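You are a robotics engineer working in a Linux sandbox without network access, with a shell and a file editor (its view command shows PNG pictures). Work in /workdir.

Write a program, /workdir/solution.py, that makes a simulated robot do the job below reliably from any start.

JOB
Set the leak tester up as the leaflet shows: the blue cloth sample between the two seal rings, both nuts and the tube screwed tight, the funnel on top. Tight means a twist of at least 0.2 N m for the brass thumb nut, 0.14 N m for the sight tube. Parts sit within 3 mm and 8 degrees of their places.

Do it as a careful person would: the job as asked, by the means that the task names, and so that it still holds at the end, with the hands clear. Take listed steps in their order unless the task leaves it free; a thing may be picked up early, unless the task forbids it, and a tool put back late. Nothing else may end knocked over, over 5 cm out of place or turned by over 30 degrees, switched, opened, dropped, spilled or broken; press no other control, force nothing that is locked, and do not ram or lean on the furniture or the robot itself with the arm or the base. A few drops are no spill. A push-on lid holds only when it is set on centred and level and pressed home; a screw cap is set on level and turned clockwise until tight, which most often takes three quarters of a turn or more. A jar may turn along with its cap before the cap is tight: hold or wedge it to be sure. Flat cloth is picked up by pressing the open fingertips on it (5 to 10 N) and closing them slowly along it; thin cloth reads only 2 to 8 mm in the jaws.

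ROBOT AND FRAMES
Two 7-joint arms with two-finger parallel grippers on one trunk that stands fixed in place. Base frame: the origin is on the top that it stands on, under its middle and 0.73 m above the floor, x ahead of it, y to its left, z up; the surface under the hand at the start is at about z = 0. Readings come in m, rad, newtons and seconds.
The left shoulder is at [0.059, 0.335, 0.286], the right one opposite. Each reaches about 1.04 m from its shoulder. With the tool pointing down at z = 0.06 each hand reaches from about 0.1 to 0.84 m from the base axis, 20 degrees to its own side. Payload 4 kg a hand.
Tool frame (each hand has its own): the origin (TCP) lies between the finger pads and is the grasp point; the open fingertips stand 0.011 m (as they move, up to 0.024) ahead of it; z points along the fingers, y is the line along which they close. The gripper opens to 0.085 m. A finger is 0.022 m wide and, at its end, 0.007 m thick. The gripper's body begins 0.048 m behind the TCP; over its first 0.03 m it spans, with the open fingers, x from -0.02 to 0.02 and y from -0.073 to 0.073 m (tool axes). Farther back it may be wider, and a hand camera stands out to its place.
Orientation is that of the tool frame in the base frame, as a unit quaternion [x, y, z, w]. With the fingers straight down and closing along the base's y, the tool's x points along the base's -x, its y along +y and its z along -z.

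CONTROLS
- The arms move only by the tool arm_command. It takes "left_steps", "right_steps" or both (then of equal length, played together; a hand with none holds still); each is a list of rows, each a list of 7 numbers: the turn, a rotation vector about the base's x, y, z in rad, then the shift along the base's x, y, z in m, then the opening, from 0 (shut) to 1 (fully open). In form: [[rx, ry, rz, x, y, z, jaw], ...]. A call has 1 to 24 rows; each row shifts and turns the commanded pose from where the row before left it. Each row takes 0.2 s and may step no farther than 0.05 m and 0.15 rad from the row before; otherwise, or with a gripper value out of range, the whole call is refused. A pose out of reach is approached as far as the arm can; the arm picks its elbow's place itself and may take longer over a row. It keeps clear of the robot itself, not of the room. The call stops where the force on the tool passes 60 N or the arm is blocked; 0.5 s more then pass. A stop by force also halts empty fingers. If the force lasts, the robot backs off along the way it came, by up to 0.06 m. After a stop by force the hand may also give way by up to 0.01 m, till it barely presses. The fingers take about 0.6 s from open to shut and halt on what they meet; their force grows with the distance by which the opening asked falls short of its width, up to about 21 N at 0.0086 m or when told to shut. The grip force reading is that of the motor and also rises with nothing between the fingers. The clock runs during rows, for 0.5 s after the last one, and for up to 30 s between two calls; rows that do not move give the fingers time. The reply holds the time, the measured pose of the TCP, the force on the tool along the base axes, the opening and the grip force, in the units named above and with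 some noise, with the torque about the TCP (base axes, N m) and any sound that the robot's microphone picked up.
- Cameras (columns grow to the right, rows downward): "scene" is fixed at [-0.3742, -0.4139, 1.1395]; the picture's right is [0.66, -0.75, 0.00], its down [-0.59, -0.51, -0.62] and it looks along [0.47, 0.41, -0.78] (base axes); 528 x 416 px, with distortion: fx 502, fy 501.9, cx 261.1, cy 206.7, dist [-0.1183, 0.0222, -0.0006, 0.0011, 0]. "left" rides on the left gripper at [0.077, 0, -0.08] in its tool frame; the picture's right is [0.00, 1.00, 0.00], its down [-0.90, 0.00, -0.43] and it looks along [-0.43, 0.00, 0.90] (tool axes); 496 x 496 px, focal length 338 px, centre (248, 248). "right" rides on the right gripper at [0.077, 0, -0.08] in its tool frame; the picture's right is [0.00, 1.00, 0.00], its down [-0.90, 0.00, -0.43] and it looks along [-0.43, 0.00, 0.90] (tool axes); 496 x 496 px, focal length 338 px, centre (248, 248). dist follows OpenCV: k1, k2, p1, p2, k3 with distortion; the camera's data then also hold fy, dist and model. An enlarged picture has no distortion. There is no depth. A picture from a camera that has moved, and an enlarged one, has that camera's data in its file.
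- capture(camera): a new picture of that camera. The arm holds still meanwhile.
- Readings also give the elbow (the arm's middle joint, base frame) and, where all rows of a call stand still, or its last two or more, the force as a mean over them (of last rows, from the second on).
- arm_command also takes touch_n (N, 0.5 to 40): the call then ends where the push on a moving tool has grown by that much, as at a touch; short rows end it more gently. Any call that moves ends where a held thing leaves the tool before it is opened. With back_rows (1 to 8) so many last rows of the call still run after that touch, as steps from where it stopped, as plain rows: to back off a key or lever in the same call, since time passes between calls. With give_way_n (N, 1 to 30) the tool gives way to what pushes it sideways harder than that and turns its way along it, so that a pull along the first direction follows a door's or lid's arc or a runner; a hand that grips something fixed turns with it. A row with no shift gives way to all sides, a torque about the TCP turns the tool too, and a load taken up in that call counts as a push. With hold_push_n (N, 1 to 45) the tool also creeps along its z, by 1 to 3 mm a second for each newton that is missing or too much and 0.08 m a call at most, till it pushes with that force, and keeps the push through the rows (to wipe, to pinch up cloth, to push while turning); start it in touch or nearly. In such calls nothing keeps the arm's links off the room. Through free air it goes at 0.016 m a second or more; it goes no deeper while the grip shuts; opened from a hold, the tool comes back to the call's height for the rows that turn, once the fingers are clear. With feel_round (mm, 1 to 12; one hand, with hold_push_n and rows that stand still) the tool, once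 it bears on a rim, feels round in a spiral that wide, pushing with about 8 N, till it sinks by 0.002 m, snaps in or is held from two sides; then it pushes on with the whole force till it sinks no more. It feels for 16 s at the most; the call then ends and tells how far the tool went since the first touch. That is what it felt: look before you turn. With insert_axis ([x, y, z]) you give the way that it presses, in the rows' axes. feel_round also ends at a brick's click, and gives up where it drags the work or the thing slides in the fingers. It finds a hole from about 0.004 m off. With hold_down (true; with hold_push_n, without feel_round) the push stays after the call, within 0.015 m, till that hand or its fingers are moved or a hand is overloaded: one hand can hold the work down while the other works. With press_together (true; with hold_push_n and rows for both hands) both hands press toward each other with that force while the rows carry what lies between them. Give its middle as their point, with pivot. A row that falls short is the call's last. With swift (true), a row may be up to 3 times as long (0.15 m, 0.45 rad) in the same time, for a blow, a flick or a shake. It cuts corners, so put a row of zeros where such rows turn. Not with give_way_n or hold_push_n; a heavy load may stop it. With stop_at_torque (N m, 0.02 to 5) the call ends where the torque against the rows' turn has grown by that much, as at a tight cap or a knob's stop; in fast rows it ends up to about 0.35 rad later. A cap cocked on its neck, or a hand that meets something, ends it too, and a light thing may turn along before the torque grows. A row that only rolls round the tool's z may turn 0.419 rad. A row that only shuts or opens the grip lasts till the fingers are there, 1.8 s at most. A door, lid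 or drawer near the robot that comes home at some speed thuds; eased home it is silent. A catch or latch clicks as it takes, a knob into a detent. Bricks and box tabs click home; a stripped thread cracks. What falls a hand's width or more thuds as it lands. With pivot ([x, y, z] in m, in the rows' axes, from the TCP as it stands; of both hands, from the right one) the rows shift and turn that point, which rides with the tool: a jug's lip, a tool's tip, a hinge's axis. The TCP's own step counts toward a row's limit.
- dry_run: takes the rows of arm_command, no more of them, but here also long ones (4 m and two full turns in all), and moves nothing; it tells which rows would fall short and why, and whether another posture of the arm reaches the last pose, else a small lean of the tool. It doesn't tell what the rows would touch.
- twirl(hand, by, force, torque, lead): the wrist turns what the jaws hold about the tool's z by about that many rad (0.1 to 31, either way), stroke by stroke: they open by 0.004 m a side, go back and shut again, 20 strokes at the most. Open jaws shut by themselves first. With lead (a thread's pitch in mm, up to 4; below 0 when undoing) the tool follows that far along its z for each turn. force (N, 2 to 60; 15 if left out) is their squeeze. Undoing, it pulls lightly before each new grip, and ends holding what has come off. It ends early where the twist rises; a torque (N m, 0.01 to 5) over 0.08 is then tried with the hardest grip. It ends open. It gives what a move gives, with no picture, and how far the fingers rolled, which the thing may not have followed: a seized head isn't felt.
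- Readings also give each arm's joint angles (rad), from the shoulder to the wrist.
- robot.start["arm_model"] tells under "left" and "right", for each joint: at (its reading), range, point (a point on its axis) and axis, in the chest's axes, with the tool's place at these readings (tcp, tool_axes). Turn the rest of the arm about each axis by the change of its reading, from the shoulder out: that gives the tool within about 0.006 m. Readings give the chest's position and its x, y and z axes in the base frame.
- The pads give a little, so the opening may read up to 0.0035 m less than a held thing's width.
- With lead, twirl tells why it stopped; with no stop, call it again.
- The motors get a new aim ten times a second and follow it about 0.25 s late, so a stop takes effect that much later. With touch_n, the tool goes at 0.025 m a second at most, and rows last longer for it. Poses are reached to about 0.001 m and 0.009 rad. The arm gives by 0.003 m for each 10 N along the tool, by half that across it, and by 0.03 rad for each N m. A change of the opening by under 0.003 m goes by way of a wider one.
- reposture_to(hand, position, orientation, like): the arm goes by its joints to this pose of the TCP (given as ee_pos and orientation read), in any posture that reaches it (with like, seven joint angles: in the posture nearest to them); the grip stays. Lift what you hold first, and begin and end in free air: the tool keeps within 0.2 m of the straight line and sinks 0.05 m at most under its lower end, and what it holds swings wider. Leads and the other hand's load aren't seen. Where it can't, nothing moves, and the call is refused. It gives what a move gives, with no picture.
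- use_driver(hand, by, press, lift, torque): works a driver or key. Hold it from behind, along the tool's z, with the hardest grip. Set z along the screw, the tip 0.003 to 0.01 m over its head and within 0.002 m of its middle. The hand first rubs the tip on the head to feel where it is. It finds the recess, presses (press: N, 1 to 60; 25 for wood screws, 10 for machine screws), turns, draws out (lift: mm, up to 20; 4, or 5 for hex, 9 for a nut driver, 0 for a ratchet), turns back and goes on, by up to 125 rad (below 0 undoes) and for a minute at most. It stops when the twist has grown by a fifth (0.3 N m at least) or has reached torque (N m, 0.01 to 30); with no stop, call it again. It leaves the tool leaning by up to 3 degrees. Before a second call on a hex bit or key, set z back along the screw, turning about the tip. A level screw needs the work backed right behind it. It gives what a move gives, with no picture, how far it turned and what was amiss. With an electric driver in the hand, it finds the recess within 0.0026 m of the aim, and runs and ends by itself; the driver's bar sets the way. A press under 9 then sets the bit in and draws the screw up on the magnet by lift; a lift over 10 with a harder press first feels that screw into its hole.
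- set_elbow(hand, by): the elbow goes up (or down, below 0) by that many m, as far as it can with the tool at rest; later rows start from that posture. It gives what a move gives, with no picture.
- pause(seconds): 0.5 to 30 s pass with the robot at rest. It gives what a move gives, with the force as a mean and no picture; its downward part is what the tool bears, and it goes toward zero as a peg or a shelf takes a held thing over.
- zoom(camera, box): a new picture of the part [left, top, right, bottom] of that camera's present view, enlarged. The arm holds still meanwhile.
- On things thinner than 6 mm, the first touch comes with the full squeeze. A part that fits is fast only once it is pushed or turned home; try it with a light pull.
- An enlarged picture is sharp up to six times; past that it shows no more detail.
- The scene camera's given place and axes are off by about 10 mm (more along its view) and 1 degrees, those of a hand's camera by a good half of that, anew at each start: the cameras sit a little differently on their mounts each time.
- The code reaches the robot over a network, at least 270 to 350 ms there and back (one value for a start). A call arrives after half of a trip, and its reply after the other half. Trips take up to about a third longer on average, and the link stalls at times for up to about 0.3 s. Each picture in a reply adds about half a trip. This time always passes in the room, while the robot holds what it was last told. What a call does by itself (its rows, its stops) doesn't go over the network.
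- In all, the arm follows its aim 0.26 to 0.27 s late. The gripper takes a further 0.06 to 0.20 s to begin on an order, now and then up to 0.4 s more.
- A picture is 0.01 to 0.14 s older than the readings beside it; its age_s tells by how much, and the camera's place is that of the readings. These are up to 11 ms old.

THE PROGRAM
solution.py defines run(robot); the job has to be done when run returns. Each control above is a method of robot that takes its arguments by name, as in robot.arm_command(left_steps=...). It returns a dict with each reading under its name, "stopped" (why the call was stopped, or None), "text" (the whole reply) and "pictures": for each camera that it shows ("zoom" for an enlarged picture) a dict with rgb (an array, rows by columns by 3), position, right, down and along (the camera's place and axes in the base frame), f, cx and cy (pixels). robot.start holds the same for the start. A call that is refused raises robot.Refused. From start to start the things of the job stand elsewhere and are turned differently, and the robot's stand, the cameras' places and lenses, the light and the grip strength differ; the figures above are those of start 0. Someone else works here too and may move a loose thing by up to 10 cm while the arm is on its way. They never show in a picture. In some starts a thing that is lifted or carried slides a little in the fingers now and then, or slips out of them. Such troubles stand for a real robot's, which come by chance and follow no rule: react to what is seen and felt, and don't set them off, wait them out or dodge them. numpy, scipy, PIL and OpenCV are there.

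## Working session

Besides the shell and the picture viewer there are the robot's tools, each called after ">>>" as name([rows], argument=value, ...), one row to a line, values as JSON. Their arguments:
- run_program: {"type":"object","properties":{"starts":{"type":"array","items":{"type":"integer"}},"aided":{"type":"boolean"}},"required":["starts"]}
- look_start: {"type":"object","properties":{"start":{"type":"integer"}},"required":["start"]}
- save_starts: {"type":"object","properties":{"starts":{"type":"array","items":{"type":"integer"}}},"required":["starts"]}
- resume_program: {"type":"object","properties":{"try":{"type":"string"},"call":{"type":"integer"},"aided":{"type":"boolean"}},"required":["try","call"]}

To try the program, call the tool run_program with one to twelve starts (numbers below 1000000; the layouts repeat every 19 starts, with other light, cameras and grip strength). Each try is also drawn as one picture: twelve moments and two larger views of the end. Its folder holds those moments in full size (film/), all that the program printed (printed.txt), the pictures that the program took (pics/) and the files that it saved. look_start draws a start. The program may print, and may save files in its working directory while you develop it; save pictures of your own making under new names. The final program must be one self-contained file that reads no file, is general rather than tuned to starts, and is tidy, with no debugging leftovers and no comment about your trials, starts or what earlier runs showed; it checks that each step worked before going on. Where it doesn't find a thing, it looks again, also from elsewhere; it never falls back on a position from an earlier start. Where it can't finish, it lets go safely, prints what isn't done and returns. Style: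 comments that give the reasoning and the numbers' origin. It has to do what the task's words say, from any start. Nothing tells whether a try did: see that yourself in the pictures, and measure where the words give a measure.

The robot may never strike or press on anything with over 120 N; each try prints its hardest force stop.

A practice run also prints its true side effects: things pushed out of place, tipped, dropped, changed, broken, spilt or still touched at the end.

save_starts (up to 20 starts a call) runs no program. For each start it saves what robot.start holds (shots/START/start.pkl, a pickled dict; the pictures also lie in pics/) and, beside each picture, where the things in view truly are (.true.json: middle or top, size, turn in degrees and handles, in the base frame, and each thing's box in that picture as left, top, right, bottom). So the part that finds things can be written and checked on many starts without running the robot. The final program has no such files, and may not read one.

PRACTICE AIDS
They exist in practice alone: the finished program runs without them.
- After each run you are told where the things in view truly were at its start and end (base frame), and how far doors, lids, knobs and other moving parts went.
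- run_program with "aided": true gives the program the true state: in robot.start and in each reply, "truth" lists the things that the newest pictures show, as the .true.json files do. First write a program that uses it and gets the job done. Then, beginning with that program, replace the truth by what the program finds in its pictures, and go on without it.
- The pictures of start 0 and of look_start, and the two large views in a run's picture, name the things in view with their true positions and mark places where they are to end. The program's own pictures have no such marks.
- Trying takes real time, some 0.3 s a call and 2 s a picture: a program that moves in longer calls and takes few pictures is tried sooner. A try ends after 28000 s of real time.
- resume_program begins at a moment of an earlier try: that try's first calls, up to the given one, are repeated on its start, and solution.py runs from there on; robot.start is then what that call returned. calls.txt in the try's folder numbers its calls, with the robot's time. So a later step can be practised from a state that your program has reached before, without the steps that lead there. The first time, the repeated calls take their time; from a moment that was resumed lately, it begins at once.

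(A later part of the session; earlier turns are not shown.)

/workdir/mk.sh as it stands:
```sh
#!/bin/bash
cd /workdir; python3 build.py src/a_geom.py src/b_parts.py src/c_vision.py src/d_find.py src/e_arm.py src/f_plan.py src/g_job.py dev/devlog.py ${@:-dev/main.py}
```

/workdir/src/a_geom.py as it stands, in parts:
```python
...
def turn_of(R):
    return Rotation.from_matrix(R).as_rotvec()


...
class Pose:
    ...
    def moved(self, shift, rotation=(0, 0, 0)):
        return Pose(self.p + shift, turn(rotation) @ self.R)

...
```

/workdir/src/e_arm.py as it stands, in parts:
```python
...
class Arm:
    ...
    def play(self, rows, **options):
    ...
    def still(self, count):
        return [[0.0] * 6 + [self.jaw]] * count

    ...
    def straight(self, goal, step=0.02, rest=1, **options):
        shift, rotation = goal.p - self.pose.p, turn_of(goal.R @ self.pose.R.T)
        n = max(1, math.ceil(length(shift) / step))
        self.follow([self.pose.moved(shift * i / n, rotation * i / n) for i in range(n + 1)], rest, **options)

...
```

```bash
cd /workdir && sed -n 270,495p src/g_job.py
```

```text
                if all(match < 0.85 and length((suspect.middle - thing.middle)[:2]) > 0.01 for match, thing in found):
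                    found.append(self.examine(suspect))
                    dev('examined', suspect.middle.round(3), found[-1][1].middle.round(3), found[-1][1].pose.axis.round(2), round(found[-1][0], 2))  # DEV
            if found and ranked(found)[0][0] > enough:
                self.bench.things.append(ranked(found)[0][1])
                return
            if offset == 0 and width(step.name) < 0.05 and self.clear_base(step):
                return
        if all(thing.fitted for thing in self.bench.all(step.name)):
            raise Lost(f'the {step.name} is nowhere to be seen')

    def clear_base(self, step):
        """Looks closely for a small part on the base, and draws it out to where it is easier to see and to grip.

        Returns whether it is there and has to be taken as it lies.
        """
        TAG[0] = 'stranded %d' % self.robot.clock  # DEV
        middle, views = self.bench.one('base').pose(Z * 0.03), []
        for arm in self.by_ease(middle):
            for twist in (-2.0, -1.0, 0.0, 1.0, 2.0) if len(views) < 3 else ():
                self.use(arm)
                views += self.look_at(middle, 0.3, twist, 0.0, 0.11)
        self.check_tester(views)
        BENCHES.append((TAG[0], step.name, [(t.name, t.pose.p, t.pose.R, t.fitted) for t in self.bench.things]))  # DEV
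        match, thing = stranded(self.bench, step.name, views)
        dev('STRANDED %.2f' % match, thing and ((self.bench.one('base').pose.local(thing.middle) * 1e3).round(), thing.pose.axis.round(2)))  # DEV
        # Shadows and lettering give up to 0.3. What two pulls have not moved is taken to be one of these.
        if match < 0.4 or sum(length(thing.middle - place) < 5 * MM for place in self.drawn) > 1:
            return False
        self.part = thing
        self.drawn.append(thing.middle)
        self.bench.things.append(thing)
        if self.drag(Planner(self.bench, self.arms, thing, self.seat(step))):
            raise Trouble(f'the {step.name} had fallen onto the base')
        return True

    def in_place(self, step, views):
        """Whether a part that was felt to reach its seat is seen there after all."""
        thing = Thing(step.name, self.seat(step))
        thing.fitted, expected = True, thing.pose
        if likeness(self.bench, thing, views) < 0.8 or not near(thing.pose, expected):
            return False
        self.bench.things.append(thing)
        self.fitted[step] = thing
        return True

    # -- handling

    def beside(self, hover):
        """Poses near this one that give a second angle of view."""
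        shifts = [hover.R @ shift * (1, 1, 0) + Z * 0.02 for shift in (Y * 0.07, Y * -0.07, X * 0.06, X * -0.06)]
        shifts[:2] = sorted(shifts[:2], key=lambda shift: length(hover.p + shift - self.arm.pose.p))
        return [hover.moved(shift) for shift in (*shifts, Z * 0.08)]

    def reach(self, grip, play):
        """Measures the part from close by and brings the open fingers round it."""
        arm, thing = self.arm, self.part
        arm.jaw = min(1.0, (width(thing.name) + play) / FULL_GAP)
        out, half_width = way_out(thing.pose * grip), thing.shape.size / 2 + 0.012
        hover = self.above(thing.pose * grip)
        views = [arm.look(thing.middle, half_width)] if self.travel_near(self.beside(hover), 0.015) else []
        self.go(hover)
        views.append(arm.look(thing.middle, half_width))
        pose, match = locate(self.bench, thing, views, 0.012)
        dev('found', ((pose.p - thing.pose.p) * 1e3).round(1), 'z %.1f' % (pose.p[2] * 1e3), pose.axis.round(2), round(match, 2))  # DEV
        if match < 0.3:     # no more than bare table and other things' edges give
            raise Trouble(f'the {thing.name} is not where it was')
        thing.pose, grasp = pose, pose * grip
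        self.misses += 1
        arm.settle(grasp.moved(out * (hover.p - grasp.p)[2] / out[2]), 1.5 * MM, 5 * MM)
        arm.straight(grasp.moved(out * 2 * MM), touch_n=5)
        if length(arm.pose.p - grasp.p) > (4 if arm.stopped else 6) * MM:
            arm.failures.append(grasp)
            raise Trouble(f'the fingers were held up on their way to the {thing.name}')
        arm.settle(grasp, 0.4 * MM, 0.5 * MM)

    def pick(self):
        """Grips the part and lifts it; returns whether it has come free."""
        arm, thing, planned = self.arm, self.part, self.plan.grip.inverse()
        self.reach(self.plan.grip, self.plan.play)
        seen = arm.pose.inverse() * thing.pose
        arm.open_to(0)
        dev('gap %.1f' % (arm.gap * 1e3), ((seen.p - planned.p) * 1e3).round(1), arm.force)  # DEV
        if not -5 * MM < arm.gap - width(thing.name) < 2 * MM:      # the pads give by up to 3.5 mm
            raise Trouble(f'the fingers closed to {arm.gap / MM:.0f} mm and not on the {thing.name}')
        # Closing brings the part to the middle between the pads and squares it with them.
        self.in_hand = planned.moved((seen.p - planned.p) * (1, 0, 1))
        if self.sticks(12):     # far more than any part weighs
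            return False
        self.rise(RISE - 0.012)
        self.misses = 0
        return True

    def look_at_part(self, pose):
        return self.arm.look(pose(self.part.shape.middle), self.part.shape.size / 2 + 0.008)

    def carried(self):
        return self.arm.pose * self.in_hand

    def check_hold(self, view):
        """Measures how the part sits in the fingers. It may have slid down or swung about the closing
        line, or have been pushed along the pads before they closed. Returns whether it was recognised."""
        body, start, (x, y, z) = [(self.part.shape, Pose())], self.carried(), self.arm.pose.R.T
        tips = Pose(self.arm.pose(Z * (fingertip(self.arm.gap) - 4 * MM)))

        def judged(pose):
            return search([view], body, [pose], 0, 1)[0], pose

        match, pose = judged(refine([view], body, start, freedoms([x * MM, y * 0.3 * MM, z * 0.3 * MM], [y * 0.01]))[0])
        guesses = [tips.moved(Z * -down, y * angle) * tips.inverse() * start
                   for down in np.arange(0, 0.016, 0.001) for angle in np.arange(-5, 6) * 0.06]
        guesses += [start.moved(np.cross(y, Z) * way) for way in np.arange(-0.5, 0.5, 0.01) * self.part.shape.size]
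        free = freedoms([x * 2 * MM, y * 0.3 * MM, z * 2 * MM], [y * 0.05])
        slid = judged(refine([view], body, search([view], body, guesses, 0, 1)[1], free)[0])
        dev('hold', (start.local(pose.p) * 1e3).round(1), round(match, 2))  # DEV
        if slid[0] > match + 0.07: dev('slid', (start.local(slid[1].p) * 1e3).round(1), turn_of(start.R.T @ slid[1].R)[1].round(2), round(slid[0], 2))  # DEV
        if slid[0] > match + 0.17:      # so many guesses gain about 0.1 by chance alone
            match, pose = slid
        self.in_hand = self.arm.pose.inverse() * pose
        return match > 0.3

    def check_tester(self, views, span=0.006):
        """Measures where the tester stands now; returns whether the pictures show it there."""
        base, parts = self.bench.one('base').pose, self.bench.tester()
        bodies = [(t.shape, base.inverse() * t.pose) for t in parts]
        others = self.bench.bodies(*parts, *self.held()) + [(t.shape, self.carried()) for t in self.held()]
        _, pose = search(views, bodies, [base * level(0, 0, 0, a * span) for a in (0, -5, 5)], span, span / 10, others)
        pose, fit = refine(views, bodies, pose, freedoms([X * 0.01, Y * 0.01], [Z * 0.02]), others)
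        dev('tester', ((pose.p - base.p) * 1e3)[:2].round(1), '%.3f' % wrap(pose.yaw - base.yaw), round(fit, 2))  # DEV
        if fit > 0.5:
            self.move_tester(pose)
        return fit > 0.5

    def move_tester(self, pose):
        change = pose * self.bench.one('base').pose.inverse()
        for part in self.bench.tester():
            part.pose = change * part.pose

    def find_tester(self):
        """Looks for the tester afresh, in case it has been moved."""
        TAG[0] = 'seek tester'  # DEV
        base = self.bench.one('base').pose
        views = self.close_views(base.p)
        rest = Bench([])
        rest.things = self.bench.others(*self.bench.tester(), *self.held())
        find(rest, Chart(views, []), 'base', 1)
        for found in rest.all('base'):
            either_way = found.pose, found.pose * level(0, 0, 0, math.pi)
            self.move_tester(min(either_way, key=lambda pose: abs(wrap(pose.yaw - base.yaw))))
        self.check_tester(views)

    def seat(self, step):
        guide, base = self.bench.one(step.guide), self.bench.one('base').pose
        centre = guide.pose((0, 0, guide.shape.high[2]))
        return level(*centre[:2], step.seat * MM, base.yaw) * level(step.x * MM, 0)

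    def first_rest(self, step):
        """Where the step's part comes to rest when it is put on: on its seat, or on its thread."""
        return standing(self.seat(step), (step.start or step.seat) * MM)

    def press_down(self, floor, push=4):
        """Lets the hand creep down, which holds its line better than rows do, till the part is borne.

        Returns how far above that floor it then is. The creep is 1.6 mm a row.
        """
        arm = self.arm
        for _ in range(5):
            before = self.carried().p[2]
            rows = arm.still(int(np.clip(4 + (before - floor) / (1.6 * MM), 4, 24)))
            arm.play(rows, hold_push_n=push, insert_axis=[0, 0, -1])
            now = self.carried().p[2]
            if arm.stopped or arm.force[2] > push / 2 or before - now < 0.5 * MM or now < floor - 4 * MM:
                break
        dev('press %.1f' % (now * 1e3), arm.force)  # DEV
        return now - floor

    def let_go(self, play):
        self.part.pose, self.in_hand = self.carried(), None
        self.arm.open_to(width(self.part.name) + play)

    def stand_down(self, planner, rest):
        """Leaves the part on a free spot of the table."""
        arm, thing = self.arm, self.part
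        _, end = planner.spot_for(arm, self.in_hand.inverse(), rest)
        if not end:
            raise Trouble(f'there is no free spot for the {thing.name}')
        self.go(end.moved(Z * 0.04) * self.in_hand.inverse())
        self.check_hold(self.look_at_part(self.carried()))
        above = end.moved(Z * 8 * MM) * self.in_hand.inverse()
        arm.straight(above, touch_n=5)
        if not arm.stopped:
            arm.settle(above, 2 * MM, 3 * MM)
        self.press_down(end.p[2], 3)
        self.let_go(WIDE if thing.pose.axis[2] > 0.9 else NARROW)
        thing.pose = at_rest(self.bench, thing, thing.pose)
        self.rise()

    def drag(self, planner):
        """Draws a part that is hemmed in toward free room; returns whether a hand could get at it."""
        way, self.misses = planner.drag(), 0
        if way:
            arm, tool, shift = way
            self.use(arm)
            arm.jaw = 0.01
            self.go(self.above(tool, 0.03))
            arm.straight(tool.moved(way_out(tool) * -self.part.shape.size), touch_n=4)
            arm.failures.append(tool)       # so that a second try differs
            dev('DRAG', arm.side, 'tilt %.1f' % tilt_of(tool), 'touch %.1f' % ((arm.pose.p - tool.p)[2] * 1e3), (shift * 1e3).round())  # DEV
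            if arm.stopped:
                arm.straight(arm.pose.moved(shift), step=0.004, hold_push_n=6, insert_axis=[0, 0, -1])
                self.part.pose = self.part.pose.moved(shift)
            self.rise()
        return bool(way)

    def look_under(self, planner, step, hover):
        """Looks at the tester from beside the pose hover(), if need be from both sides; returns whether it is seen.

        Cup, rings and hoop are held by a few millimetres only, and a part that fell may have knocked them
        out. So they are checked before they are covered, and if need be fitted anew.
        """
        covered = self.fitted.get(COVERS.get(step))
        for skip in (0, 1, 1):      # the nearest side first, then always the other
            if not self.travel_near(self.beside(hover())[skip:], 0.015):
                return False
            view, self.part.pose = self.arm.look(self.seat(step).p, 0.11), self.carried()
            seen = self.check_tester([view])
```

```bash
cd /workdir && cat src/e_arm.py; cat dev/m_s3.py; cat pr.sh; ls -d */ | head -50
```

```text
# ---------------------------------------------------------------- the arms

FULL_GAP = 0.085
EMPTY = 0.008       # no part is as thin as this between the pads
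MOST_TWIST = 2.55   # the last joint stops at 3.05, and the elbow swings out before it gets there
DOWN = np.diag([1.0, -1.0, -1.0])       # tool axes: fingers down, camera toward +x


class Trouble(Exception):
    """A step did not go as planned."""


def tool_axes(camera_side, lean=0.0):
    """Fingers down with the camera toward that bearing; lean tips the fingers that way too."""
    return turn(Z * camera_side) @ turn(Y * -lean) @ DOWN


class Arm:
    def __init__(self, robot, side):
        self.robot, self.side = robot, side
        start, model = robot.start, robot.start['arm_model'][side]
        joints = Pose(start['chest position'], np.transpose(start['chest axes']))([*model['point'], model['tcp']])
        self.shoulder = joints[1]
        self.upper_arm, self.forearm, self.hand = (length(joints[i + 2] - joints[i]) for i in (1, 3, 5))
        self.swivel_sense = np.sign(model['axis'][0][2])
        self.roll_sense = np.sign(np.dot(model['axis'][6], model['tool_axes'][2]))
        # The wrist's distance from the shoulder, with the elbow 0.1 rad short of its limit or bent by 0.35 rad.
        self.nearest, self.farthest = (length(self.upper_arm * X + self.forearm * heading(bend))
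                                       for bend in (model['range'][3][1] - 0.1, 0.35))
        self.outward = np.sign(self.shoulder[1])
        self.mount = np.zeros(6)
        self.jaw = 1.0
        self.parked = False
        self.failures = []
        self.read(start)

    def read(self, reply):
        def reading(name):
            return reply[f'{self.side}_{name}']

        self.pose = Pose(reading('ee_pos'), Rotation.from_quat(reading('orientation')).as_matrix())
        self.gap, self.joints = reading('finger_gap'), reading('joint angles')
        self.force, self.stopped = np.array(reading('contact_force')), reply['stopped']
        self.text = reply['text']  # DEV

    # -- kinematics, for the posture with the elbow up

    def wrist(self, pose):
        return pose.p - self.hand * pose.axis - self.shoulder

    def twist(self, pose):
        """About the last joint's angle: 0 with the camera facing away from the shoulder."""
        return wrap(bearing(self.wrist(pose)) - bearing(swing(pose.axis, -Z) @ pose.R[:, 0]))

    def strain(self, pose):
        """How awkward a pose is: about 0 to 1, infinite where the joints won't allow it."""
        wrist = self.wrist(pose)
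        span, twist = length(wrist), abs(self.twist(pose))
        if not self.nearest < span < self.farthest or twist > MOST_TWIST:
            return math.inf
        out = wrist / span
        along = (self.upper_arm ** 2 - self.forearm ** 2 + span ** 2) / (2 * span)
        elbow = out * along + unit(Z - out * out[2]) * math.sqrt(self.upper_arm ** 2 - along ** 2)
        forearm, side = unit(wrist - elbow), unit(np.cross(Z, wrist))
        if math.acos(min(1, forearm @ pose.axis)) > 1.9:    # the wrist bends by 2.04 at most
            return math.inf
        flips = np.cross(forearm, pose.axis) @ side < 0.15      # it would pass through straight
        margin = min(span - self.nearest, self.farthest - span)
        return (twist / MOST_TWIST) ** 4 + 0.1 * twist + abs(pose.axis @ side) + max(0, 0.5 - margin / 0.05) + flips

    def failed_at(self, pose):
        """How often something has gone wrong at or over a pose like this one."""
        return sum(length((bad.p - pose.p)[:2]) < 0.04 and length(turn_of(bad.R @ pose.R.T)) < 0.4
                   for bad in self.failures)

    def misgivings(self, pose):
        """Makes the next try differ: a little after one failure, and at any cost after three."""
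        return 0.8 * self.failed_at(pose) ** 3

    def posed(self, azimuth, radius, height, twist=0.0, pointing=-Z):
        """The pose with the wrist at that azimuth and radius from the shoulder and the TCP at that height."""
        p = self.shoulder + heading(azimuth) * radius + self.hand * pointing
        return Pose((p[0], p[1], height), swing(-Z, pointing) @ tool_axes(azimuth - twist))

    def route(self, start, goal, height, pull_in):
        """Poses from start to goal: up to height, round the shoulder as the joints would go, and down.

        The wrist stays within its reach, and the hand never turns through its last joint's stop.
        """
        def coordinates(pose):
            wrist = self.wrist(pose)
            azimuth = wrap(bearing(wrist))
            return np.r_[azimuth, length(wrist[:2]), pose.p[2], self.twist(pose), turn(Z * -azimuth) @ pose.axis]

        def pose_at(c):
            pointing = turn(Z * c[0]) @ unit(c[4:])
            rise = c[2] - self.hand * pointing[2] - self.shoulder[2]
            least, most = (math.sqrt(max(span ** 2 - rise ** 2, 0.01)) for span in (self.nearest, self.farthest))
            return self.posed(c[0], min(max(c[1], least), most), c[2], c[3], pointing)

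        a, b = coordinates(start), coordinates(goal)
        if start is self.pose:
            a[3] += 2 * math.pi * round((self.joints[6] * self.roll_sense - a[3]) / (2 * math.pi))
        high_a, high_b = a.copy(), b.copy()
        high_a[2], high_b[2] = max(a[2], height), max(b[2], height)
        middle = (high_a + high_b) / 2
        middle[1] -= pull_in
        poses = [start]
        for c, d in itertools.pairwise((a, high_a, middle, high_b, b)):
            one, other = pose_at(c), pose_at(d)
            # 0.15 m and 0.6 rad a second: gentle enough for a part that is held by its rim.
            n = math.ceil(max(length(other.p - one.p) / 0.03, abs(d[0] - c[0]) * c[1] / 0.03,
                              (abs(d[0] - c[0] - d[3] + c[3]) + length(d[4:] - c[4:])) / 0.12) - 1e-6)
            poses += [pose_at(c + (d - c) * (i + 1) / n) for i in range(n)]
            if n and d is not middle:
                poses.append(poses[-1])     # the arm lags by a row: let it finish a leg before the next
        return poses + [goal]

    def rows(self, poses, jaw=None):
        jaw = self.jaw if jaw is None else jaw
        return [[*map(float, turn_of(b.R @ a.R.T)), *map(float, b.p - a.p), jaw] for a, b in itertools.pairwise(poses)]

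    def can_follow(self, poses):
        """Asks the robot, which also knows its own body and the other arm."""
        some = [poses[i] for i in np.unique(np.linspace(0, len(poses) - 1, 25).round().astype(int))]
        try:
            text = self.robot.dry_run(**{f'{self.side}_steps': self.rows(some)})['text']
            if 'every row is in reach' not in text: dev('DRY', self.side, text[:200])  # DEV
            return 'every row is in reach' in text
        except self.robot.Refused:
            return False

    # -- moves

    def play(self, rows, **options):
        for i in range(0, len(rows), 24):
            self.read(self.robot.arm_command(**{f'{self.side}_steps': rows[i:i + 24]}, **options))
            if self.stopped: dev('STOP', self.stopped[:100])  # DEV
            if self.jaw == 0 and (self.gap < EMPTY or 'left the tool' in (self.stopped or '')):
                raise Trouble('the fingers are empty')
            if self.stopped:
                break

    def still(self, count):
        return [[0.0] * 6 + [self.jaw]] * count

    def follow(self, poses, rest=2, **options):
        """Goes through the poses in steps just under a row's limits, then rests for so many rows."""
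        fine = [poses[0]]
        for pose in poses[1:]:
            last = fine[-1]
            shift, rotation = pose.p - last.p, turn_of(pose.R @ last.R.T)
            n = max(1, math.ceil(length(shift) / 0.045), math.ceil(length(rotation) / 0.14))
            fine += [last.moved(shift * (i + 1) / n, rotation * (i + 1) / n) for i in range(n)]
        self.play(self.rows(fine) + self.still(rest), **options)

    def straight(self, goal, step=0.02, rest=1, **options):
        shift, rotation = goal.p - self.pose.p, turn_of(goal.R @ self.pose.R.T)
        n = max(1, math.ceil(length(shift) / step))
        self.follow([self.pose.moved(shift * i / n, rotation * i / n) for i in range(n + 1)], rest, **options)

    def settle(self, goal, across, up, tries=8):
        """Each move ends up to a millimetre off, but the readings tell by how much: correct till it is close."""
        force = self.force
        for _ in range(tries):
            shift, rotation = goal.p - self.pose.p, turn_of(goal.R @ self.pose.R.T)
            if length(rotation) < 0.007:    # the arm turns no truer than that
                rotation *= 0
                if length(shift[:2]) < across and abs(shift[2]) < up:
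                    return
            self.follow([self.pose, self.pose.moved(0.8 * shift, 0.8 * rotation)], rest=1)
            if length(self.force - force) > 6:      # it bears on something
                return

    def wound_up(self, by):
        """With the upper arm upright, the first and third joints wind up against each other till one is at
        its stop. After a far lean the wrist may stay bent backward."""
        return abs(self.joints[2]) > by or self.joints[5] < 0

    def unwind(self):
        """Sets the joints back to their usual posture and leaves the tool where it is."""
        like = [bearing(self.wrist(self.pose)) * self.swivel_sense, 0.3, 0.0, self.joints[3], 0.0, abs(self.joints[5]),
                self.twist(self.pose) * self.roll_sense]
        try:
            before = np.round(self.joints, 1)  # DEV
            self.read(self.robot.reposture_to(hand=self.side, position=self.pose.p.tolist(), like=[*map(float, like)],
                                              orientation=Rotation.from_matrix(self.pose.R).as_quat().tolist()))
            dev('unwind', before, np.round(self.joints, 1), self.stopped or '')  # DEV
        except self.robot.Refused:
            dev('unwind refused')  # DEV
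            pass    # it can go on as it is, and is tried again at the next pose

    def open_to(self, gap):
        self.jaw = min(1.0, max(0.0, gap / FULL_GAP))
        self.play(self.still(2))

    # -- pictures

    def look(self, point=None, half_width=None):
        """A picture of the whole view, or enlarged about a point."""
        if point is None:
            picture = self.robot.capture(camera=self.side)['pictures'][self.side]
        else:
            whole = self.robot.start['pictures'][self.side]
            size = whole['rgb'].shape[0]
            c = (self.pose * CAMERA * Pose(self.mount[:3], turn(self.mount[3:]))).local(point)
            half = min(max(whole['f'] * half_width / c[2], size / 12), size / 2)     # sharp up to six times
            u, v = np.clip(c[:2] / c[2] * whole['f'] + (whole['cx'], whole['cy']), half, size - half)
            box = [int(round(edge)) for edge in (u - half, v - half, u + half, v + half)]
            picture = self.robot.zoom(camera=self.side, box=box)['pictures']['zoom']
        return self.view(picture)

    def view(self, picture):
        view = View(picture, self.pose, self.gap, self.mount)
        LOG.append(dict(picture=picture, side=self.side, pose=(self.pose.p, self.pose.R), gap=self.gap, mount=self.mount.copy(), tag=TAG[0]))  # DEV
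        return view

NOTES=[]
class Enough(Exception): pass
def run(robot):
    robot=spy(robot)
    np.set_printoptions(suppress=True,linewidth=200,legacy='1.25')
    job=Job(robot)
    seed=int(abs(robot.start['pictures']['left']['rgb'].astype(int).sum()))%100000
    rng=np.random.default_rng(seed+SALT)
    key=np.array([a.pose.p[2] for a in job.arms])
    quota,steps=MODES[min(MODES,key=lambda k:length(key-k))]
    alone=len(steps)==1
    new=[STEPS[i]._replace(guide='base') if alone else STEPS[i] for i in steps]
    quota={s:quota.get(i,0) for i,s in zip(steps,new)};STEPS[:]=new
    play,fit,attempt=Arm.play,Job.fit,Job.attempt
    S=dict(on=False,step=None,report=None)
    def slipping(arm,rows,**k):
        if job.in_hand and arm.jaw==0 and S['on'] and not k:
            pose=arm.pose;seat=job.seat(S['step']).p
            for n,r in enumerate(rows):
                pose=pose.moved(np.array(r[3:6]),r[:3])
                if length(((pose*job.in_hand).p-seat)[:2])<S['on']:
                    S['on']=False;w=(width(job.part.name)+.012)/FULL_GAP
                    rows=rows[:n]+[r[:6]+[w] for r in rows[n:n+2]]+[[0.]*6+[w]]*3+[[0.]*6+[0.]]*3
                    cut=max(0,n-16)
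                    if cut: play(arm,rows[:cut])
                    arm.jaw=1.0;play(arm,rows[cut:]);arm.jaw=0.0
                    quota[S['step']]-=1
                    dev('\nSLIP',job.part.name,(job.bench.one('base').pose.local(job.carried().p)*1e3).round())
                    S['report']=job.part.name,len(TRUTHS),[t.middle for t in job.bench.all(job.part.name) if t is not job.part]
                    raise Trouble('SLIP')
        play(arm,rows,**k)
    def fitting(job,planner,step):
        S['step']=step
        if alone and not quota[step]: raise Enough
        far=length((job.carried().p-job.seat(step).p)[:2])
        S['on']=quota[step]>0 and rng.uniform(min(.09,far*.7),far+.01)
        try: fit(job,planner,step)
        finally: S['on']=False
    def report():
        if S['report']:
            name,k,known=S['report'];base=job.bench.one('base').pose
            c=[t for _,ts in TRUTHS[k:] for t in ts if NAMES.get(t['name'],t['name'])==name and all(length(o-t['centre'])>.004 for o in known)]
            o='%s@%s'%(name,c and ((base.local(c[0]['centre'])*1e3).round().astype(int).tolist(),c[0].get('tilt')))
            dev('TRUE',o);NOTES.append(o);S['report']=None
    seek=Job.seek
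    def seeking(job,step):
        if not S['report']: S['report']=step.name,len(TRUTHS),[t.middle for t in job.bench.all(step.name)]
        try: seek(job,step)
        finally: report()
    def hooked(job,step,afresh):
        if robot.clock>LIMIT: raise Enough
        attempt(job,step,afresh)
    Arm.play,Job.attempt,Job.fit,Job.seek=slipping,hooked,fitting,seeking
    try: job.run()
    except Enough: NOTES.append('enough')
    except BaseException: NOTES.append(traceback.format_exc()[-400:]); print(traceback.format_exc())
    print('\n'+' '*2400+'fitted',len(job.fitted),'; '.join(NOTES))
    dump()
SALT=0;LIMIT=1800
MODES={(0.337,0.33):({11:7},[11]),(0.341,0.367):({11:7},[11]),(0.322,0.354):({10:6},[10]),(0.298,0.342):({8:8},[8]),
 (0.292,0.344):({0:4,3:3},[0,1,2,3]),(0.368,0.383):({4:3,5:4,6:3},[0,1,2,3,4,5,6])}
#!/bin/bash
# pr.sh RUN : printed.txt made short
grep -a -v '^$' runs/$1/printed.txt | sed -E 's/STOP stopped in row ([0-9]+) \((left|right) hand\): the force on the tool changed[^|]*/TOUCH\1 /g; s/the twist at the wrist rose[a-z ]*/TIGHT /g; s/\(array\(//g; s/  +/ /g; s/\[ /[/g; s/ \]/]/g; s/-0\.0 /0 /g; s/DRY (left|right) [a-z]+ hand would fall short: row[s]? [0-9, ]+/DRY /g; s/; another posture[^|]*//g'
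dev/
old/
pics/
runs/
shots/
src/
start0/
v/
```

```bash
cd /workdir && ls runs | tail -14; d=runs/027_start156; cat $d/printed.txt | head -60; wc -l $d/calls.txt; grep -n "feel_round" $d/calls.txt | cut -c1-300
```

```text
026_start7
026_start8
027_start145
027_start146
027_start147
027_start148
027_start149
027_start150
027_start151
027_start152
027_start153
027_start154
027_start155
027_start156
socket plate: the fingers are empty
thumb nut: the fingers are empty
sight tube: the sight tube stops 3 mm above its place
sight tube: the sight tube stops 3 mm above its place
sight tube: the left hand finds no way to [0.25 0.15 0.17]
sight tube: the sight tube sits badly in the fingers
sight tube: the sight tube is not where it was
sight tube: the sight tube stops -6 mm above its place
sight tube: the left hand finds no way to [0.25 0.15 0.17]
sight tube: the sight tube sits badly in the fingers
sight tube: the sight tube stops -5 mm above its place
sight tube: the sight tube stops -5 mm above its place
sight tube: the sight tube stops -10 mm above its place
sight tube: the sight tube stops -5 mm above its place
sight tube: the sight tube stops -9 mm above its place
sight tube: the sight tube stops -10 mm above its place
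sight tube: the right hand finds no way to [0.25 0.15 0.18]
sight tube: the sight tube sits badly in the fingers
sight tube: the right hand finds no way to [0.22 0.22 0.18]
sight tube: the sight tube sits badly in the fingers
sight tube: the sight tube is not where it was
sight tube: the sight tube stops -10 mm above its place
sight tube: the sight tube stops -11 mm above its place
sight tube: the sight tube stops -9 mm above its place
Stopped: the sight tube has failed 22 times
Not done: fit the sight tube, fit the funnel, tighten the sight tube
1086 runs/027_start156/calls.txt
```

```bash
cd /workdir && cat dev/q19.py; grep -n "sight tube\|socket plate" src/b_parts.py
```

```text
import re,glob,collections,numpy as np
D=collections.defaultdict(list)
for f in sorted(glob.glob('runs/0[12]*/printed.txt')):
    if int(f[5:8])<13: continue
    for l in open(f,errors='ignore'):
        m=re.match(r'\d+ ([a-z ]+?) (left|right)\s+cost',l)
        if not m or 'tester' not in l: continue
        l2=l[l.index('tester')-80:]
        P=[float(x) for x in re.findall(r'press (-?[\d.]+)',l[l.index('tester'):])]
        if not P: continue
        D[m[1]].append(P)
        if m[1]=='sight tube': print(f[5:-12],re.sub(r'\s+',' ',re.sub(r'the twist at the wrist[a-z ]*','TIGHT',l[l.index('found'):]))[:330])
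for n,v in D.items():
    print(n,len(v),'last',dict(sorted(collections.Counter(round(p[-1]) for p in v).items())),'first of several',sorted(round(p[0],1) for p in v if len(p)>1))
19:    'socket plate': Shape(boxes=[(-75, 75, -28, 28, 0.3, 8.7)], rounds=[(0, 0, 9, 20.5, 19.9, 19.9)],
22:    'sight tube': Shape(rounds=[(0, 0, 0, 20, 15, 15), (0, 0, 20, 140, 15, 15)], clear_from=20,
54:    'socket plate': Look((-0.4, 0, 0), 0.72, (0, 90, 180)),
59:    'sight tube': Look((-0.3, -0.08, 0), 0.6, (0, 90)),
63:SAME_BOTH_WAYS = 'base', 'pinned plate', 'socket plate'
67:TOPS = {'parts board': (8, 12, 16), 'base': (15,), 'pinned plate': (9,), 'socket plate': (9,)}
72:    'socket plate': (56, 0, 9, 1.5), 'seal ring': (44, 0, 5, 0.5), 'sample hoop': (44, 0, 5, 0.5),
73:    'thumb nut': (26.6, 4, 14, 4.5), 'sight tube': (30, 0, 140, 105), 'funnel': (56, 34, 44, 33),
```

```bash
cd /workdir && d=runs/027_start156; ls $d; head -3 $d/calls.txt | cut -c1-300; n=$(grep -n twirl $d/calls.txt | tail -1 | cut -d: -f1); sed -n "$((n+14)),$((n+85))p" $d/calls.txt | cut -c1-260
```

```text
calls.txt
film
film.png
pics
printed.txt
solution.py
1 5.8 s reposture_to
2 6.2 s dry_run
3 12.1 s arm_command
544 1431.4 s arm_command
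545 1432.7 s arm_command
546 1434.0 s arm_command
547 1435.3 s arm_command
548 1436.6 s arm_command
549 1438.3 s arm_command
550 1439.9 s arm_command
551 1441.8 s arm_command
552 1442.3 s dry_run
553 1447.6 s arm_command
554 1448.0 s zoom
555 1450.7 s arm_command
556 1452.2 s arm_command
557 1453.5 s arm_command
558 1454.8 s arm_command
559 1456.1 s arm_command
560 1457.4 s arm_command
561 1458.7 s arm_command
562 1460.0 s arm_command
563 1461.2 s arm_command
564 1464.3 s arm_command
565 1466.8 s arm_command
566 1468.6 s arm_command
567 1475.3 s arm_command
568 1477.2 s arm_command
569 1479.6 s arm_command
570 1481.5 s arm_command
571 1483.3 s arm_command
572 1483.7 s dry_run
573 1486.6 s arm_command
574 1487.0 s zoom
575 1488.8 s dry_run
576 1491.3 s arm_command
577 1491.8 s capture
578 1492.4 s dry_run
579 1497.3 s arm_command
580 1497.7 s capture
581 1499.2 s dry_run
582 1503.7 s arm_command
583 1505.0 s arm_command
584 1506.5 s arm_command
585 1507.7 s arm_command
586 1509.0 s arm_command
587 1510.4 s arm_command
588 1511.6 s arm_command
589 1513.0 s arm_command
590 1514.3 s arm_command
591 1517.4 s arm_command
592 1519.8 s arm_command
593 1521.7 s arm_command
594 1529.3 s arm_command
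595 1531.2 s arm_command
596 1533.6 s arm_command
597 1535.5 s arm_command
598 1538.1 s arm_command
599 1538.8 s dry_run
600 1542.6 s arm_command
601 1545.2 s arm_command
602 1545.7 s dry_run
603 1549.4 s arm_command
604 1549.8 s zoom
605 1552.6 s arm_command
606 1553.2 s dry_run
607 1556.8 s arm_command
608 1557.1 s zoom
609 1561.0 s arm_command
610 1563.8 s arm_command
611 1565.5 s arm_command
612 1567.2 s arm_command
613 1569.3 s arm_command
614 1569.7 s dry_run
615 1572.2 s arm_command
```

```bash
cd /workdir && python3 dev/q19.py | cut -c1-420
```

```text
013_start38 found [ 0.7 -0.3 0. ] z 8.0 [0. 0. 1.] 0.76 | gap 29.7 [ 0. -0.7 -0.3] [0.1 0.6 0.4] | gripped [-0.3 0. -0. ] 0.61 | hold [-0.2 -0.2 -0. ] -0.0 0.69 slid [-0.3 -0.2 -0.3] -0.0 0.69 | tester [-0.8 -0.1] -0.002 0.67 | press 93.4 [-1.2 1.1 3.3] | sight tube: the sight tube stops -5 mm above its place 
013_start45 found [-0.2 0.7 0. ] z 0.0 [-0. 0. 1.] 0.63 | gap 29.9 [-0.4 0. -0.2] [ 0. -0.2 0. ] | gripped [0.3 0. 0. ] 0.65 | hold [-0.3 -0. 0.1] 0.0 0.69 slid [-0.2 -0. 0.5] 0.0 0.69 | tester [-0.5 0.4] 0.005 0.55 | press 98.4 [-0.2 -0.3 3.6] | STOP stopped in row 3 (right hand): the torque grew by the amount asked; the commanded pose is 
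013_start47 found [-0.5 -0.3 0. ] z 0.0 [ 0. -0. 1.] 0.68 | gap 30.1 [ 0.1 -0.8 -0.2] [0.6 0.1 0.4] | gripped [-0.4 -0. 0. ] 0.49 | hold [-0.2 0.3 -0.1] 0.01 0.59 slid [-0.5 0.3 -0.4] 0.02 0.61 | tester [-0.7 -0.8] 0.004 0.47 | tester [-0.6 0.6] -0.006 0.65 | press 93.8 [-4.9 1. 3.6] | sight tube: the sight tube stops -4 mm above its place 
013_start51 found [ 0. -0.3 0. ] z 8.0 [ 0. -0. 1.] 0.71 | gap 30.0 [ 0.1 -0.4 0.3] [0.7 0. 1.6] | gripped [-0.6 -0. 0. ] 0.64 | hold [-0.5 0.1 0. ] 0.0 0.74 slid [-0.6 0.1 0. ] 0.0 0.73 | tester [-0.4 -0.1] -0.001 0.62 | press 98.2 [-0.4 -0.4 3.8] | STOP stopped in row 7 (left hand): the torque grew by the amount asked; the commanded pose 
014_start41 found [0.4 0.4 0. ] z 8.0 [ 0. -0. 1.] 0.73 | gap 30.0 [-0.3 0.6 0. ] [ 0. -0.5 0.8] | hold [-0.5 -0.4 0. ] 0.72 | tester [ 0.2 -0. ] 0.000 0.62 | press 98.7 [0.5 1.8 2.9] | press 93.7 [-2.7 1.7 3.6] | twirl 88.6/88.5 15.9 6 | twirl 87.9/87.7 TIGHT2.6 3 | seated [-0. -0.4] 0.77 | 
014_start43 found [0.4 0.5 0. ] z 0.0 [ 0. -0. 1.] 0.71 | gap 29.1 [-0.4 -0. -0.3] [0. 0.4 0.7] | hold [-0.9 0.1 0.1] 0.73 | tester [0.3 0. ] -0.001 0.63 | press 93.8 [-0.8 1.5 4.2] | twirl 90.6/88.5 15.9 6 | twirl 89.9/87.8 TIGHT2.5 3 | seated [-0.1 0.3] 0.89 | 
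014_start46 found [ 0.6 0.3 -1.3] z 6.7 [-0. -0. 1.] 0.79 | gap 29.8 [ 0. 1.1 -0.8] [0.1 0.4 0. ] | hold [-0.2 -0.6 0.1] 0.65 | tester [0.1 0.6] -0.002 0.65 | press 92.6 [-3. 1.1 6.5] | twirl 87.9/88.3 16.8 6 | twirl 87.4/87.7 TIGHT1.7 3 | seated [-0.3 -0.2] 0.89 | 
014_start48 found [0.1 0.7 0. ] z 0.0 [-0. -0. 1.] 0.75 | gap 29.8 [ 0.5 0.1 -0.2] [0.2 0.1 0. ] | hold [-0. -0.1 0. ] 0.64 | tester [0.7 0.1] 0.005 0.68 | press 93.7 [-0.9 -3.5 4.4] | twirl 90.1/88.6 15.7 6 | twirl 90.0/87.6 TIGHT3.0 4 | seated [-0.5 0.2] 0.86 | 
014_start52 found [-0. -0.2 0. ] z 8.0 [ 0. -0. 1.] 0.76 | gap 30.1 [-0.2 -0.3 -0.1] [-0.2 0.2 0.2] | hold [-0. 0.3 0. ] 0.68 | tester [0.7 0.3] 0.004 0.59 | press 93.5 [1.3 1.2 2.8] | twirl 88.8/88.3 16.6 6 | twirl 88.9/87.7 TIGHT2.0 3 | seated [0. 0.3] 0.86 | 
014_start61 found [ 0.2 -0.2 0. ] z 8.0 [ 0. -0. 1.] 0.82 | gap 29.0 [-0.5 -0.2 0.4] [ 0.1 -0.2 0.3] | hold [-0.2 0.1 0. ] 0.74 | tester [-0.8 -0.3] -0.004 0.67 | press 93.9 [0.9 2.6 3.7] | twirl 89.5/88.3 16.6 6 | twirl 89.4/87.7 TIGHT2.1 3 | seated [0.3 0.7] 0.85 | 
016_start0 found [0.1 0.6 0. ] z 8.0 [ 0. -0. 1.] 0.75 | gap 29.8 [ 0.2 -0.2 0.4] [-0.1 0.2 -0.3] | hold [-0.2 -0. 0.1] 0.73 | tester [ 0.4 -0.1] -0.003 0.54 | press 98.6 [ 0.4 -0.1 2.8] | press 98.3 [-0.1 1.4 3.1] | press 96.3 [ 0.4 -0.9 4.2] | sight tube: the sight tube stops 3 mm above its place 
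016_start14 found [0.1 0. 0. ] z 8.0 [ 0. -0. 1.] 0.72 | gap 30.0 [ 0.8 -0.2 0.1] [0.5 0.8 0.2] | hold [-0.9 -0.3 0. ] 0.69 | tester [-0.9 0.2] 0.000 0.69 | press 99.1 [-0.8 -0.6 2.6] | press 93.6 [ 2.4 -0.3 4.7] | twirl 89.4/88.6 15.7 6 | twirl 88.1/87.8 TIGHT2.5 3 | seated [0.3 0.3] 0.87 | 
016_start18 found [-0.2 -0.2 0. ] z 8.0 [ 0. -0. 1.] 0.77 | gap 29.5 [ 0.4 -0.1 -0.3] [0.7 0.7 0.5] | hold [-0.4 -0.2 0.1] 0.7 | tester [ 0.5 -0.2] 0.006 0.43 | DRY right right hand would fall short: row 12 (row 12: joint 6, 7 at its end (1 is at the shoulder); short by 0.006 m and 0.105 rad; another posture of the arm reaches the last pose
018_start1 found [1. 0.4 0. ] z 0.0 [-0. -0. 1.] 0.72 | gap 29.4 [ 0.2 -1.1 -0.3] [-0.2 0.2 1.2] | hold [-0.3 0.4 0.1] 0.64 | tester [-0.4 -0.2] -0.001 0.63 | press 93.6 [-1.3 -2.4 2.8] | twirl 89.1/88.7 15.4 6 | twirl 88.2/87.8 TIGHT3.0 3 | seated [-0.1 0.2] 0.85 | 
018_start12 found [ 0.3 -0.1 0. ] z 8.0 [ 0. -0. 1.] 0.79 | gap 29.5 [-0.6 -0.2 -0.1] [-0.1 0.6 0.4] | hold [ 1. 0.2 -0.1] 0.65 | tester [0.1 0.3] -0.001 0.63 | press 95.0 [0.5 0.2 2.6] | twirl 90.4/88.6 15.7 6 | twirl 89.5/87.8 TIGHT2.5 3 | seated [ 0.5 -0.9] 0.84 | 
018_start3 found [-0.3 -0. 0. ] z 8.0 [ 0. -0. 1.] 0.71 | gap 29.5 [0.2 0.9 0.2] [ 0.4 0.1 -0.2] | hold [-0.1 -0.3 0. ] 0.64 | tester [-0.5 -0.6] -0.004 0.65 | press 97.9 [ 0.7 -0.1 4. ] | press 98.0 [-0.5 1.5 3.2] | STOP stopped in row 2 (right hand): it sank and bears again, or is held from two sides; the commanded pos | press 92.7 [-1. 
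018_start5 found [0.5 1.4 0. ] z 0.0 [ 0. -0. 1.] 0.72 | gap 29.2 [-0.7 0. 0.2] [ 0. -1.4 0.9] | hold [-0.4 -0. 0. ] 0.75 | tester [-0.4 0. ] 0.002 0.64 | press 98.3 [-0.5 -0.1 3.6] | press 93.9 [-1.7 -1.4 3.7] | twirl 91.1/88.8 15.2 6 | twirl 90.0/87.7 TIGHT3.4 4 | seated [-0.5 0.4] 0.84 | 
020_start116 found [-0.3 0.1 -0.7] z 7.3 [-0. 0. 1.] 0.71 | gap 29.1 [-0.8 0.8 -0.1] [0.5 0.4 0.6] | hold [-0.2 -0.4 -0.1] 0.66 | tester [0.6 0.5] -0.000 0.71 | press 97.5 [0.3 0.2 3.7] | press 97.4 [-1.2 -0.5 4.6] | press 96.4 [ 0.2 -1.1 5.2] | sight tube: the sight tube stops 3 mm above its place 
020_start120 found [0.2 0.4 0. ] z 0.0 [-0. -0. 1.] 0.67 | gap 30.3 [-0.8 -0.9 -0.3] [0.3 0.6 0.9] | hold [-0.2 0.5 0. ] 0.71 | tester [0.1 0.2] -0.002 0.6 | press 98.2 [-0.1 0.4 3.2] | press 93.6 [ 0.2 -0.5 3.9] | twirl 90.1/89.5 13.0 6 | twirl 89.4/87.8 TIGHT5.2 5 | seated [-1. -0.1] 0.87 | 
020_start123 found [-0.7 0.1 0. ] z 0.0 [ 0. -0. 1.] 0.69 | gap 29.9 [-0. -0.5 -0.2] [-0.7 0.1 0.8] | hold [-0.5 0.4 0.1] 0.62 | tester [-0.1 0.8] 0.001 0.6 | press 99.3 [ 0.5 -0.5 3.9] | press 99.2 [-2.5 0.4 3. ] | STOP stopped in row 2 (right hand): it sank and bears again, or is held from two sides; the commanded pos | press 93.3 [ 0. -1.
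020_start125 found [0.4 0.1 0. ] z 8.0 [ 0. -0. 1.] 0.78 | gap 29.4 [-0.1 -0. -0.1] [ 0.4 -0.1 0.8] | hold [-0.3 0. -0. ] 0.73 | tester [0.2 0.7] 0.003 0.64 | press 93.7 [ 0.5 -1.2 4.1] | twirl 89.9/89.5 13.0 6 | twirl 88.2/87.7 TIGHT5.4 4 | seated [-0.2 -0.5] 0.91 | 
020_start129 found [ 0.5 -0.3 0. ] z 8.0 [ 0. -0. 1.] 0.69 | gap 28.6 [-0.2 0.1 0.4] [0.2 0.6 0.5] | hold [-0.8 0.1 0. ] 0.72 | tester [-0.7 0.4] 0.002 0.75 | press 93.8 [-0.6 1.3 5.6] | twirl 91.4/89.5 13.0 5 | twirl 88.6/87.7 TIGHT5.4 4 | seated [ 0.2 -0.2] 0.89 | 
020_start130 found [ 0.2 -0.7 0. ] z 8.0 [ 0. -0. 1.] 0.69 | gap 30.1 [ 0.6 -0.4 -0.5] [-0.9 -1.1 1.8] | hold [ 0.6 -0.2 -0.1] 0.67 | tester [-0.9 -0.4] 0.004 0.63 | press 99.4 [-0.2 -0.6 3.5] | press 99.1 [-0.8 1. 4. ] | press 97.7 [0.9 0.7 4. ] | sight tube: the sight tube stops 4 mm above its place 
025_start3 found [0.2 0.9 0. ] z 0.0 [ 0. -0. 1.] 0.72 | gap 29.1 [-0.3 0.3 -0.7] [-0.6 1. 0.4] | hold [-0. 0. 0.] 0.66 | tester [-0.1 0.6] 0.002 0.66 | press 94.1 [ 0.3 -1.1 4.7] | twirl 89.4/89.5 13.0 6 | twirl 88.1/87.7 TIGHT5.4 4 | seated [0.2 0.5] 0.86 | 
drip cup 48 last {14: 3, 15: 25, 16: 19, 17: 1} first of several [17.1]
spacer post 87 last {13: 1, 14: 14, 15: 61, 16: 10, 17: 1} first of several [17.4, 18.9, 82.7, 82.8, 83.0, 83.2, 83.2, 83.4, 83.5, 83.5, 83.6, 83.6, 83.6, 83.6, 83.6, 83.7, 83.7, 83.7, 83.7, 83.7, 83.7, 83.8, 83.8, 83.8, 83.8, 83.9, 83.9, 83.9, 84.0, 84.0, 84.0, 84.2, 84.2, 84.2, 95.9, 96.5, 97.6]
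seal ring 84 last {0: 1, 52: 1, 56: 1, 57: 1, 58: 2, 59: 1, 63: 4, 64: 33, 65: 2, 73: 7, 74: 28, 75: 3} first of several [73.5]
sample hoop 38 last {68: 1, 69: 27, 70: 10} first of several []
socket plate 38 last {0: 4, 79: 19, 80: 13, 81: 1, 84: 1} first of several [81.6, 83.0, 83.1, 83.2, 83.5, 83.6, 83.7, 83.7, 83.8, 83.8, 84.5, 97.8]
thumb nut 63 last {93: 16, 94: 38, 95: 9} first of several [97.0, 97.4, 97.5, 97.5, 97.6, 97.8, 97.9, 98.5, 98.6, 98.6, 98.8, 99.0, 99.1]
sight tube 24 last {93: 4, 94: 14, 95: 1, 96: 2, 98: 3} first of several [97.5, 97.9, 98.2, 98.3, 98.6, 98.7, 99.1, 99.3, 99.4, 99.8]
pinned plate 41 last {0: 1, 1: 1, 55: 28, 56: 9, 60: 1, 61: 1} first of several [83.4, 83.5, 83.5, 83.8, 83.8, 83.8, 84.1, 84.1, 84.2]
funnel 21 last {212: 20, 213: 1} first of several []
```

```bash
cd /workdir && cat dev/devlog.py; cat > dev/m_t1.py <<'E'

NOTES=[]
def run(robot):
    np.set_printoptions(suppress=True,linewidth=200,legacy='1.25')
    arms=[Arm(robot,'left'),Arm(robot,'right')]
    arm=min(arms,key=lambda a:abs(a.gap-.03));arm.jaw=0
    p0=arm.pose
    def say(tag,truth=True):
        print(tag,((arm.pose.p-p0.p)*1e3).round(1),turn_of(arm.pose.R@p0.R.T).round(3),arm.force,round(arm.gap*1e3,1),(arm.stopped or '')[:200])
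        if truth:
            r=robot.capture(camera='scene')
            for t in r.get('truth',[]):
                if any(k in t['name'] for k in('tube','socket','base')): print('    ',{k:v for k,v in t.items() if k in('name','centre','tilt','turn','yaw')})
    def press():
        arm.play(arm.still(5),hold_push_n=4,insert_axis=[0,0,-1])
    print(arm.side,arm.pose.p,arm.pose.axis)
    say('start')
    arm.play(arm.still(2), hold_push_n=8, feel_round=3);say('feel');print(arm.text[:900])
    press();say('press',False)
    arm.play([[0, 0, .15, 0, 0, 0, 0]] * 5 + arm.still(2), hold_push_n=4, insert_axis=[0, 0, -1]);say('twist')
    press();say('press',False)
    arm.straight(arm.pose.moved(Z*.012),touch_n=8);say('pull')
E
./mk.sh dev/m_t1.py
```

```text
import pickle, traceback
LOG=[];TAG=[''];BENCHES=[]
TRUE={}
NAMES={'tester base':'base','brass thumb nut':'thumb nut','tester leaflet':'leaflet'}
def spy(robot):
    """wraps the robot so that the truth of every reply is kept"""
    class Spy:
        start=robot.start;Refused=robot.Refused;calls=0;clock=0
        def __getattr__(s,n):
            def call(**k):
                r=getattr(robot,n)(**k);Spy.calls+=1;Spy.clock=r.get('clock',Spy.clock)
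                if 'truth' in r and r['pictures']: TRUTHS.append((len(LOG),r['truth']))
                return r
            return call
    TRUTHS.append((0,robot.start.get('truth',[])))
    return Spy()
TRUTHS=[]
def dump():
    for l in LOG:
        l['picture']=dict(l['picture']);l['picture']['rgb']=cv2.imencode('.png',l['picture']['rgb'])[1]
    pickle.dump((LOG,TRUTHS,BENCHES),open('log.pkl','wb'))
def dev(*a): print(*a, end=' | ')
```

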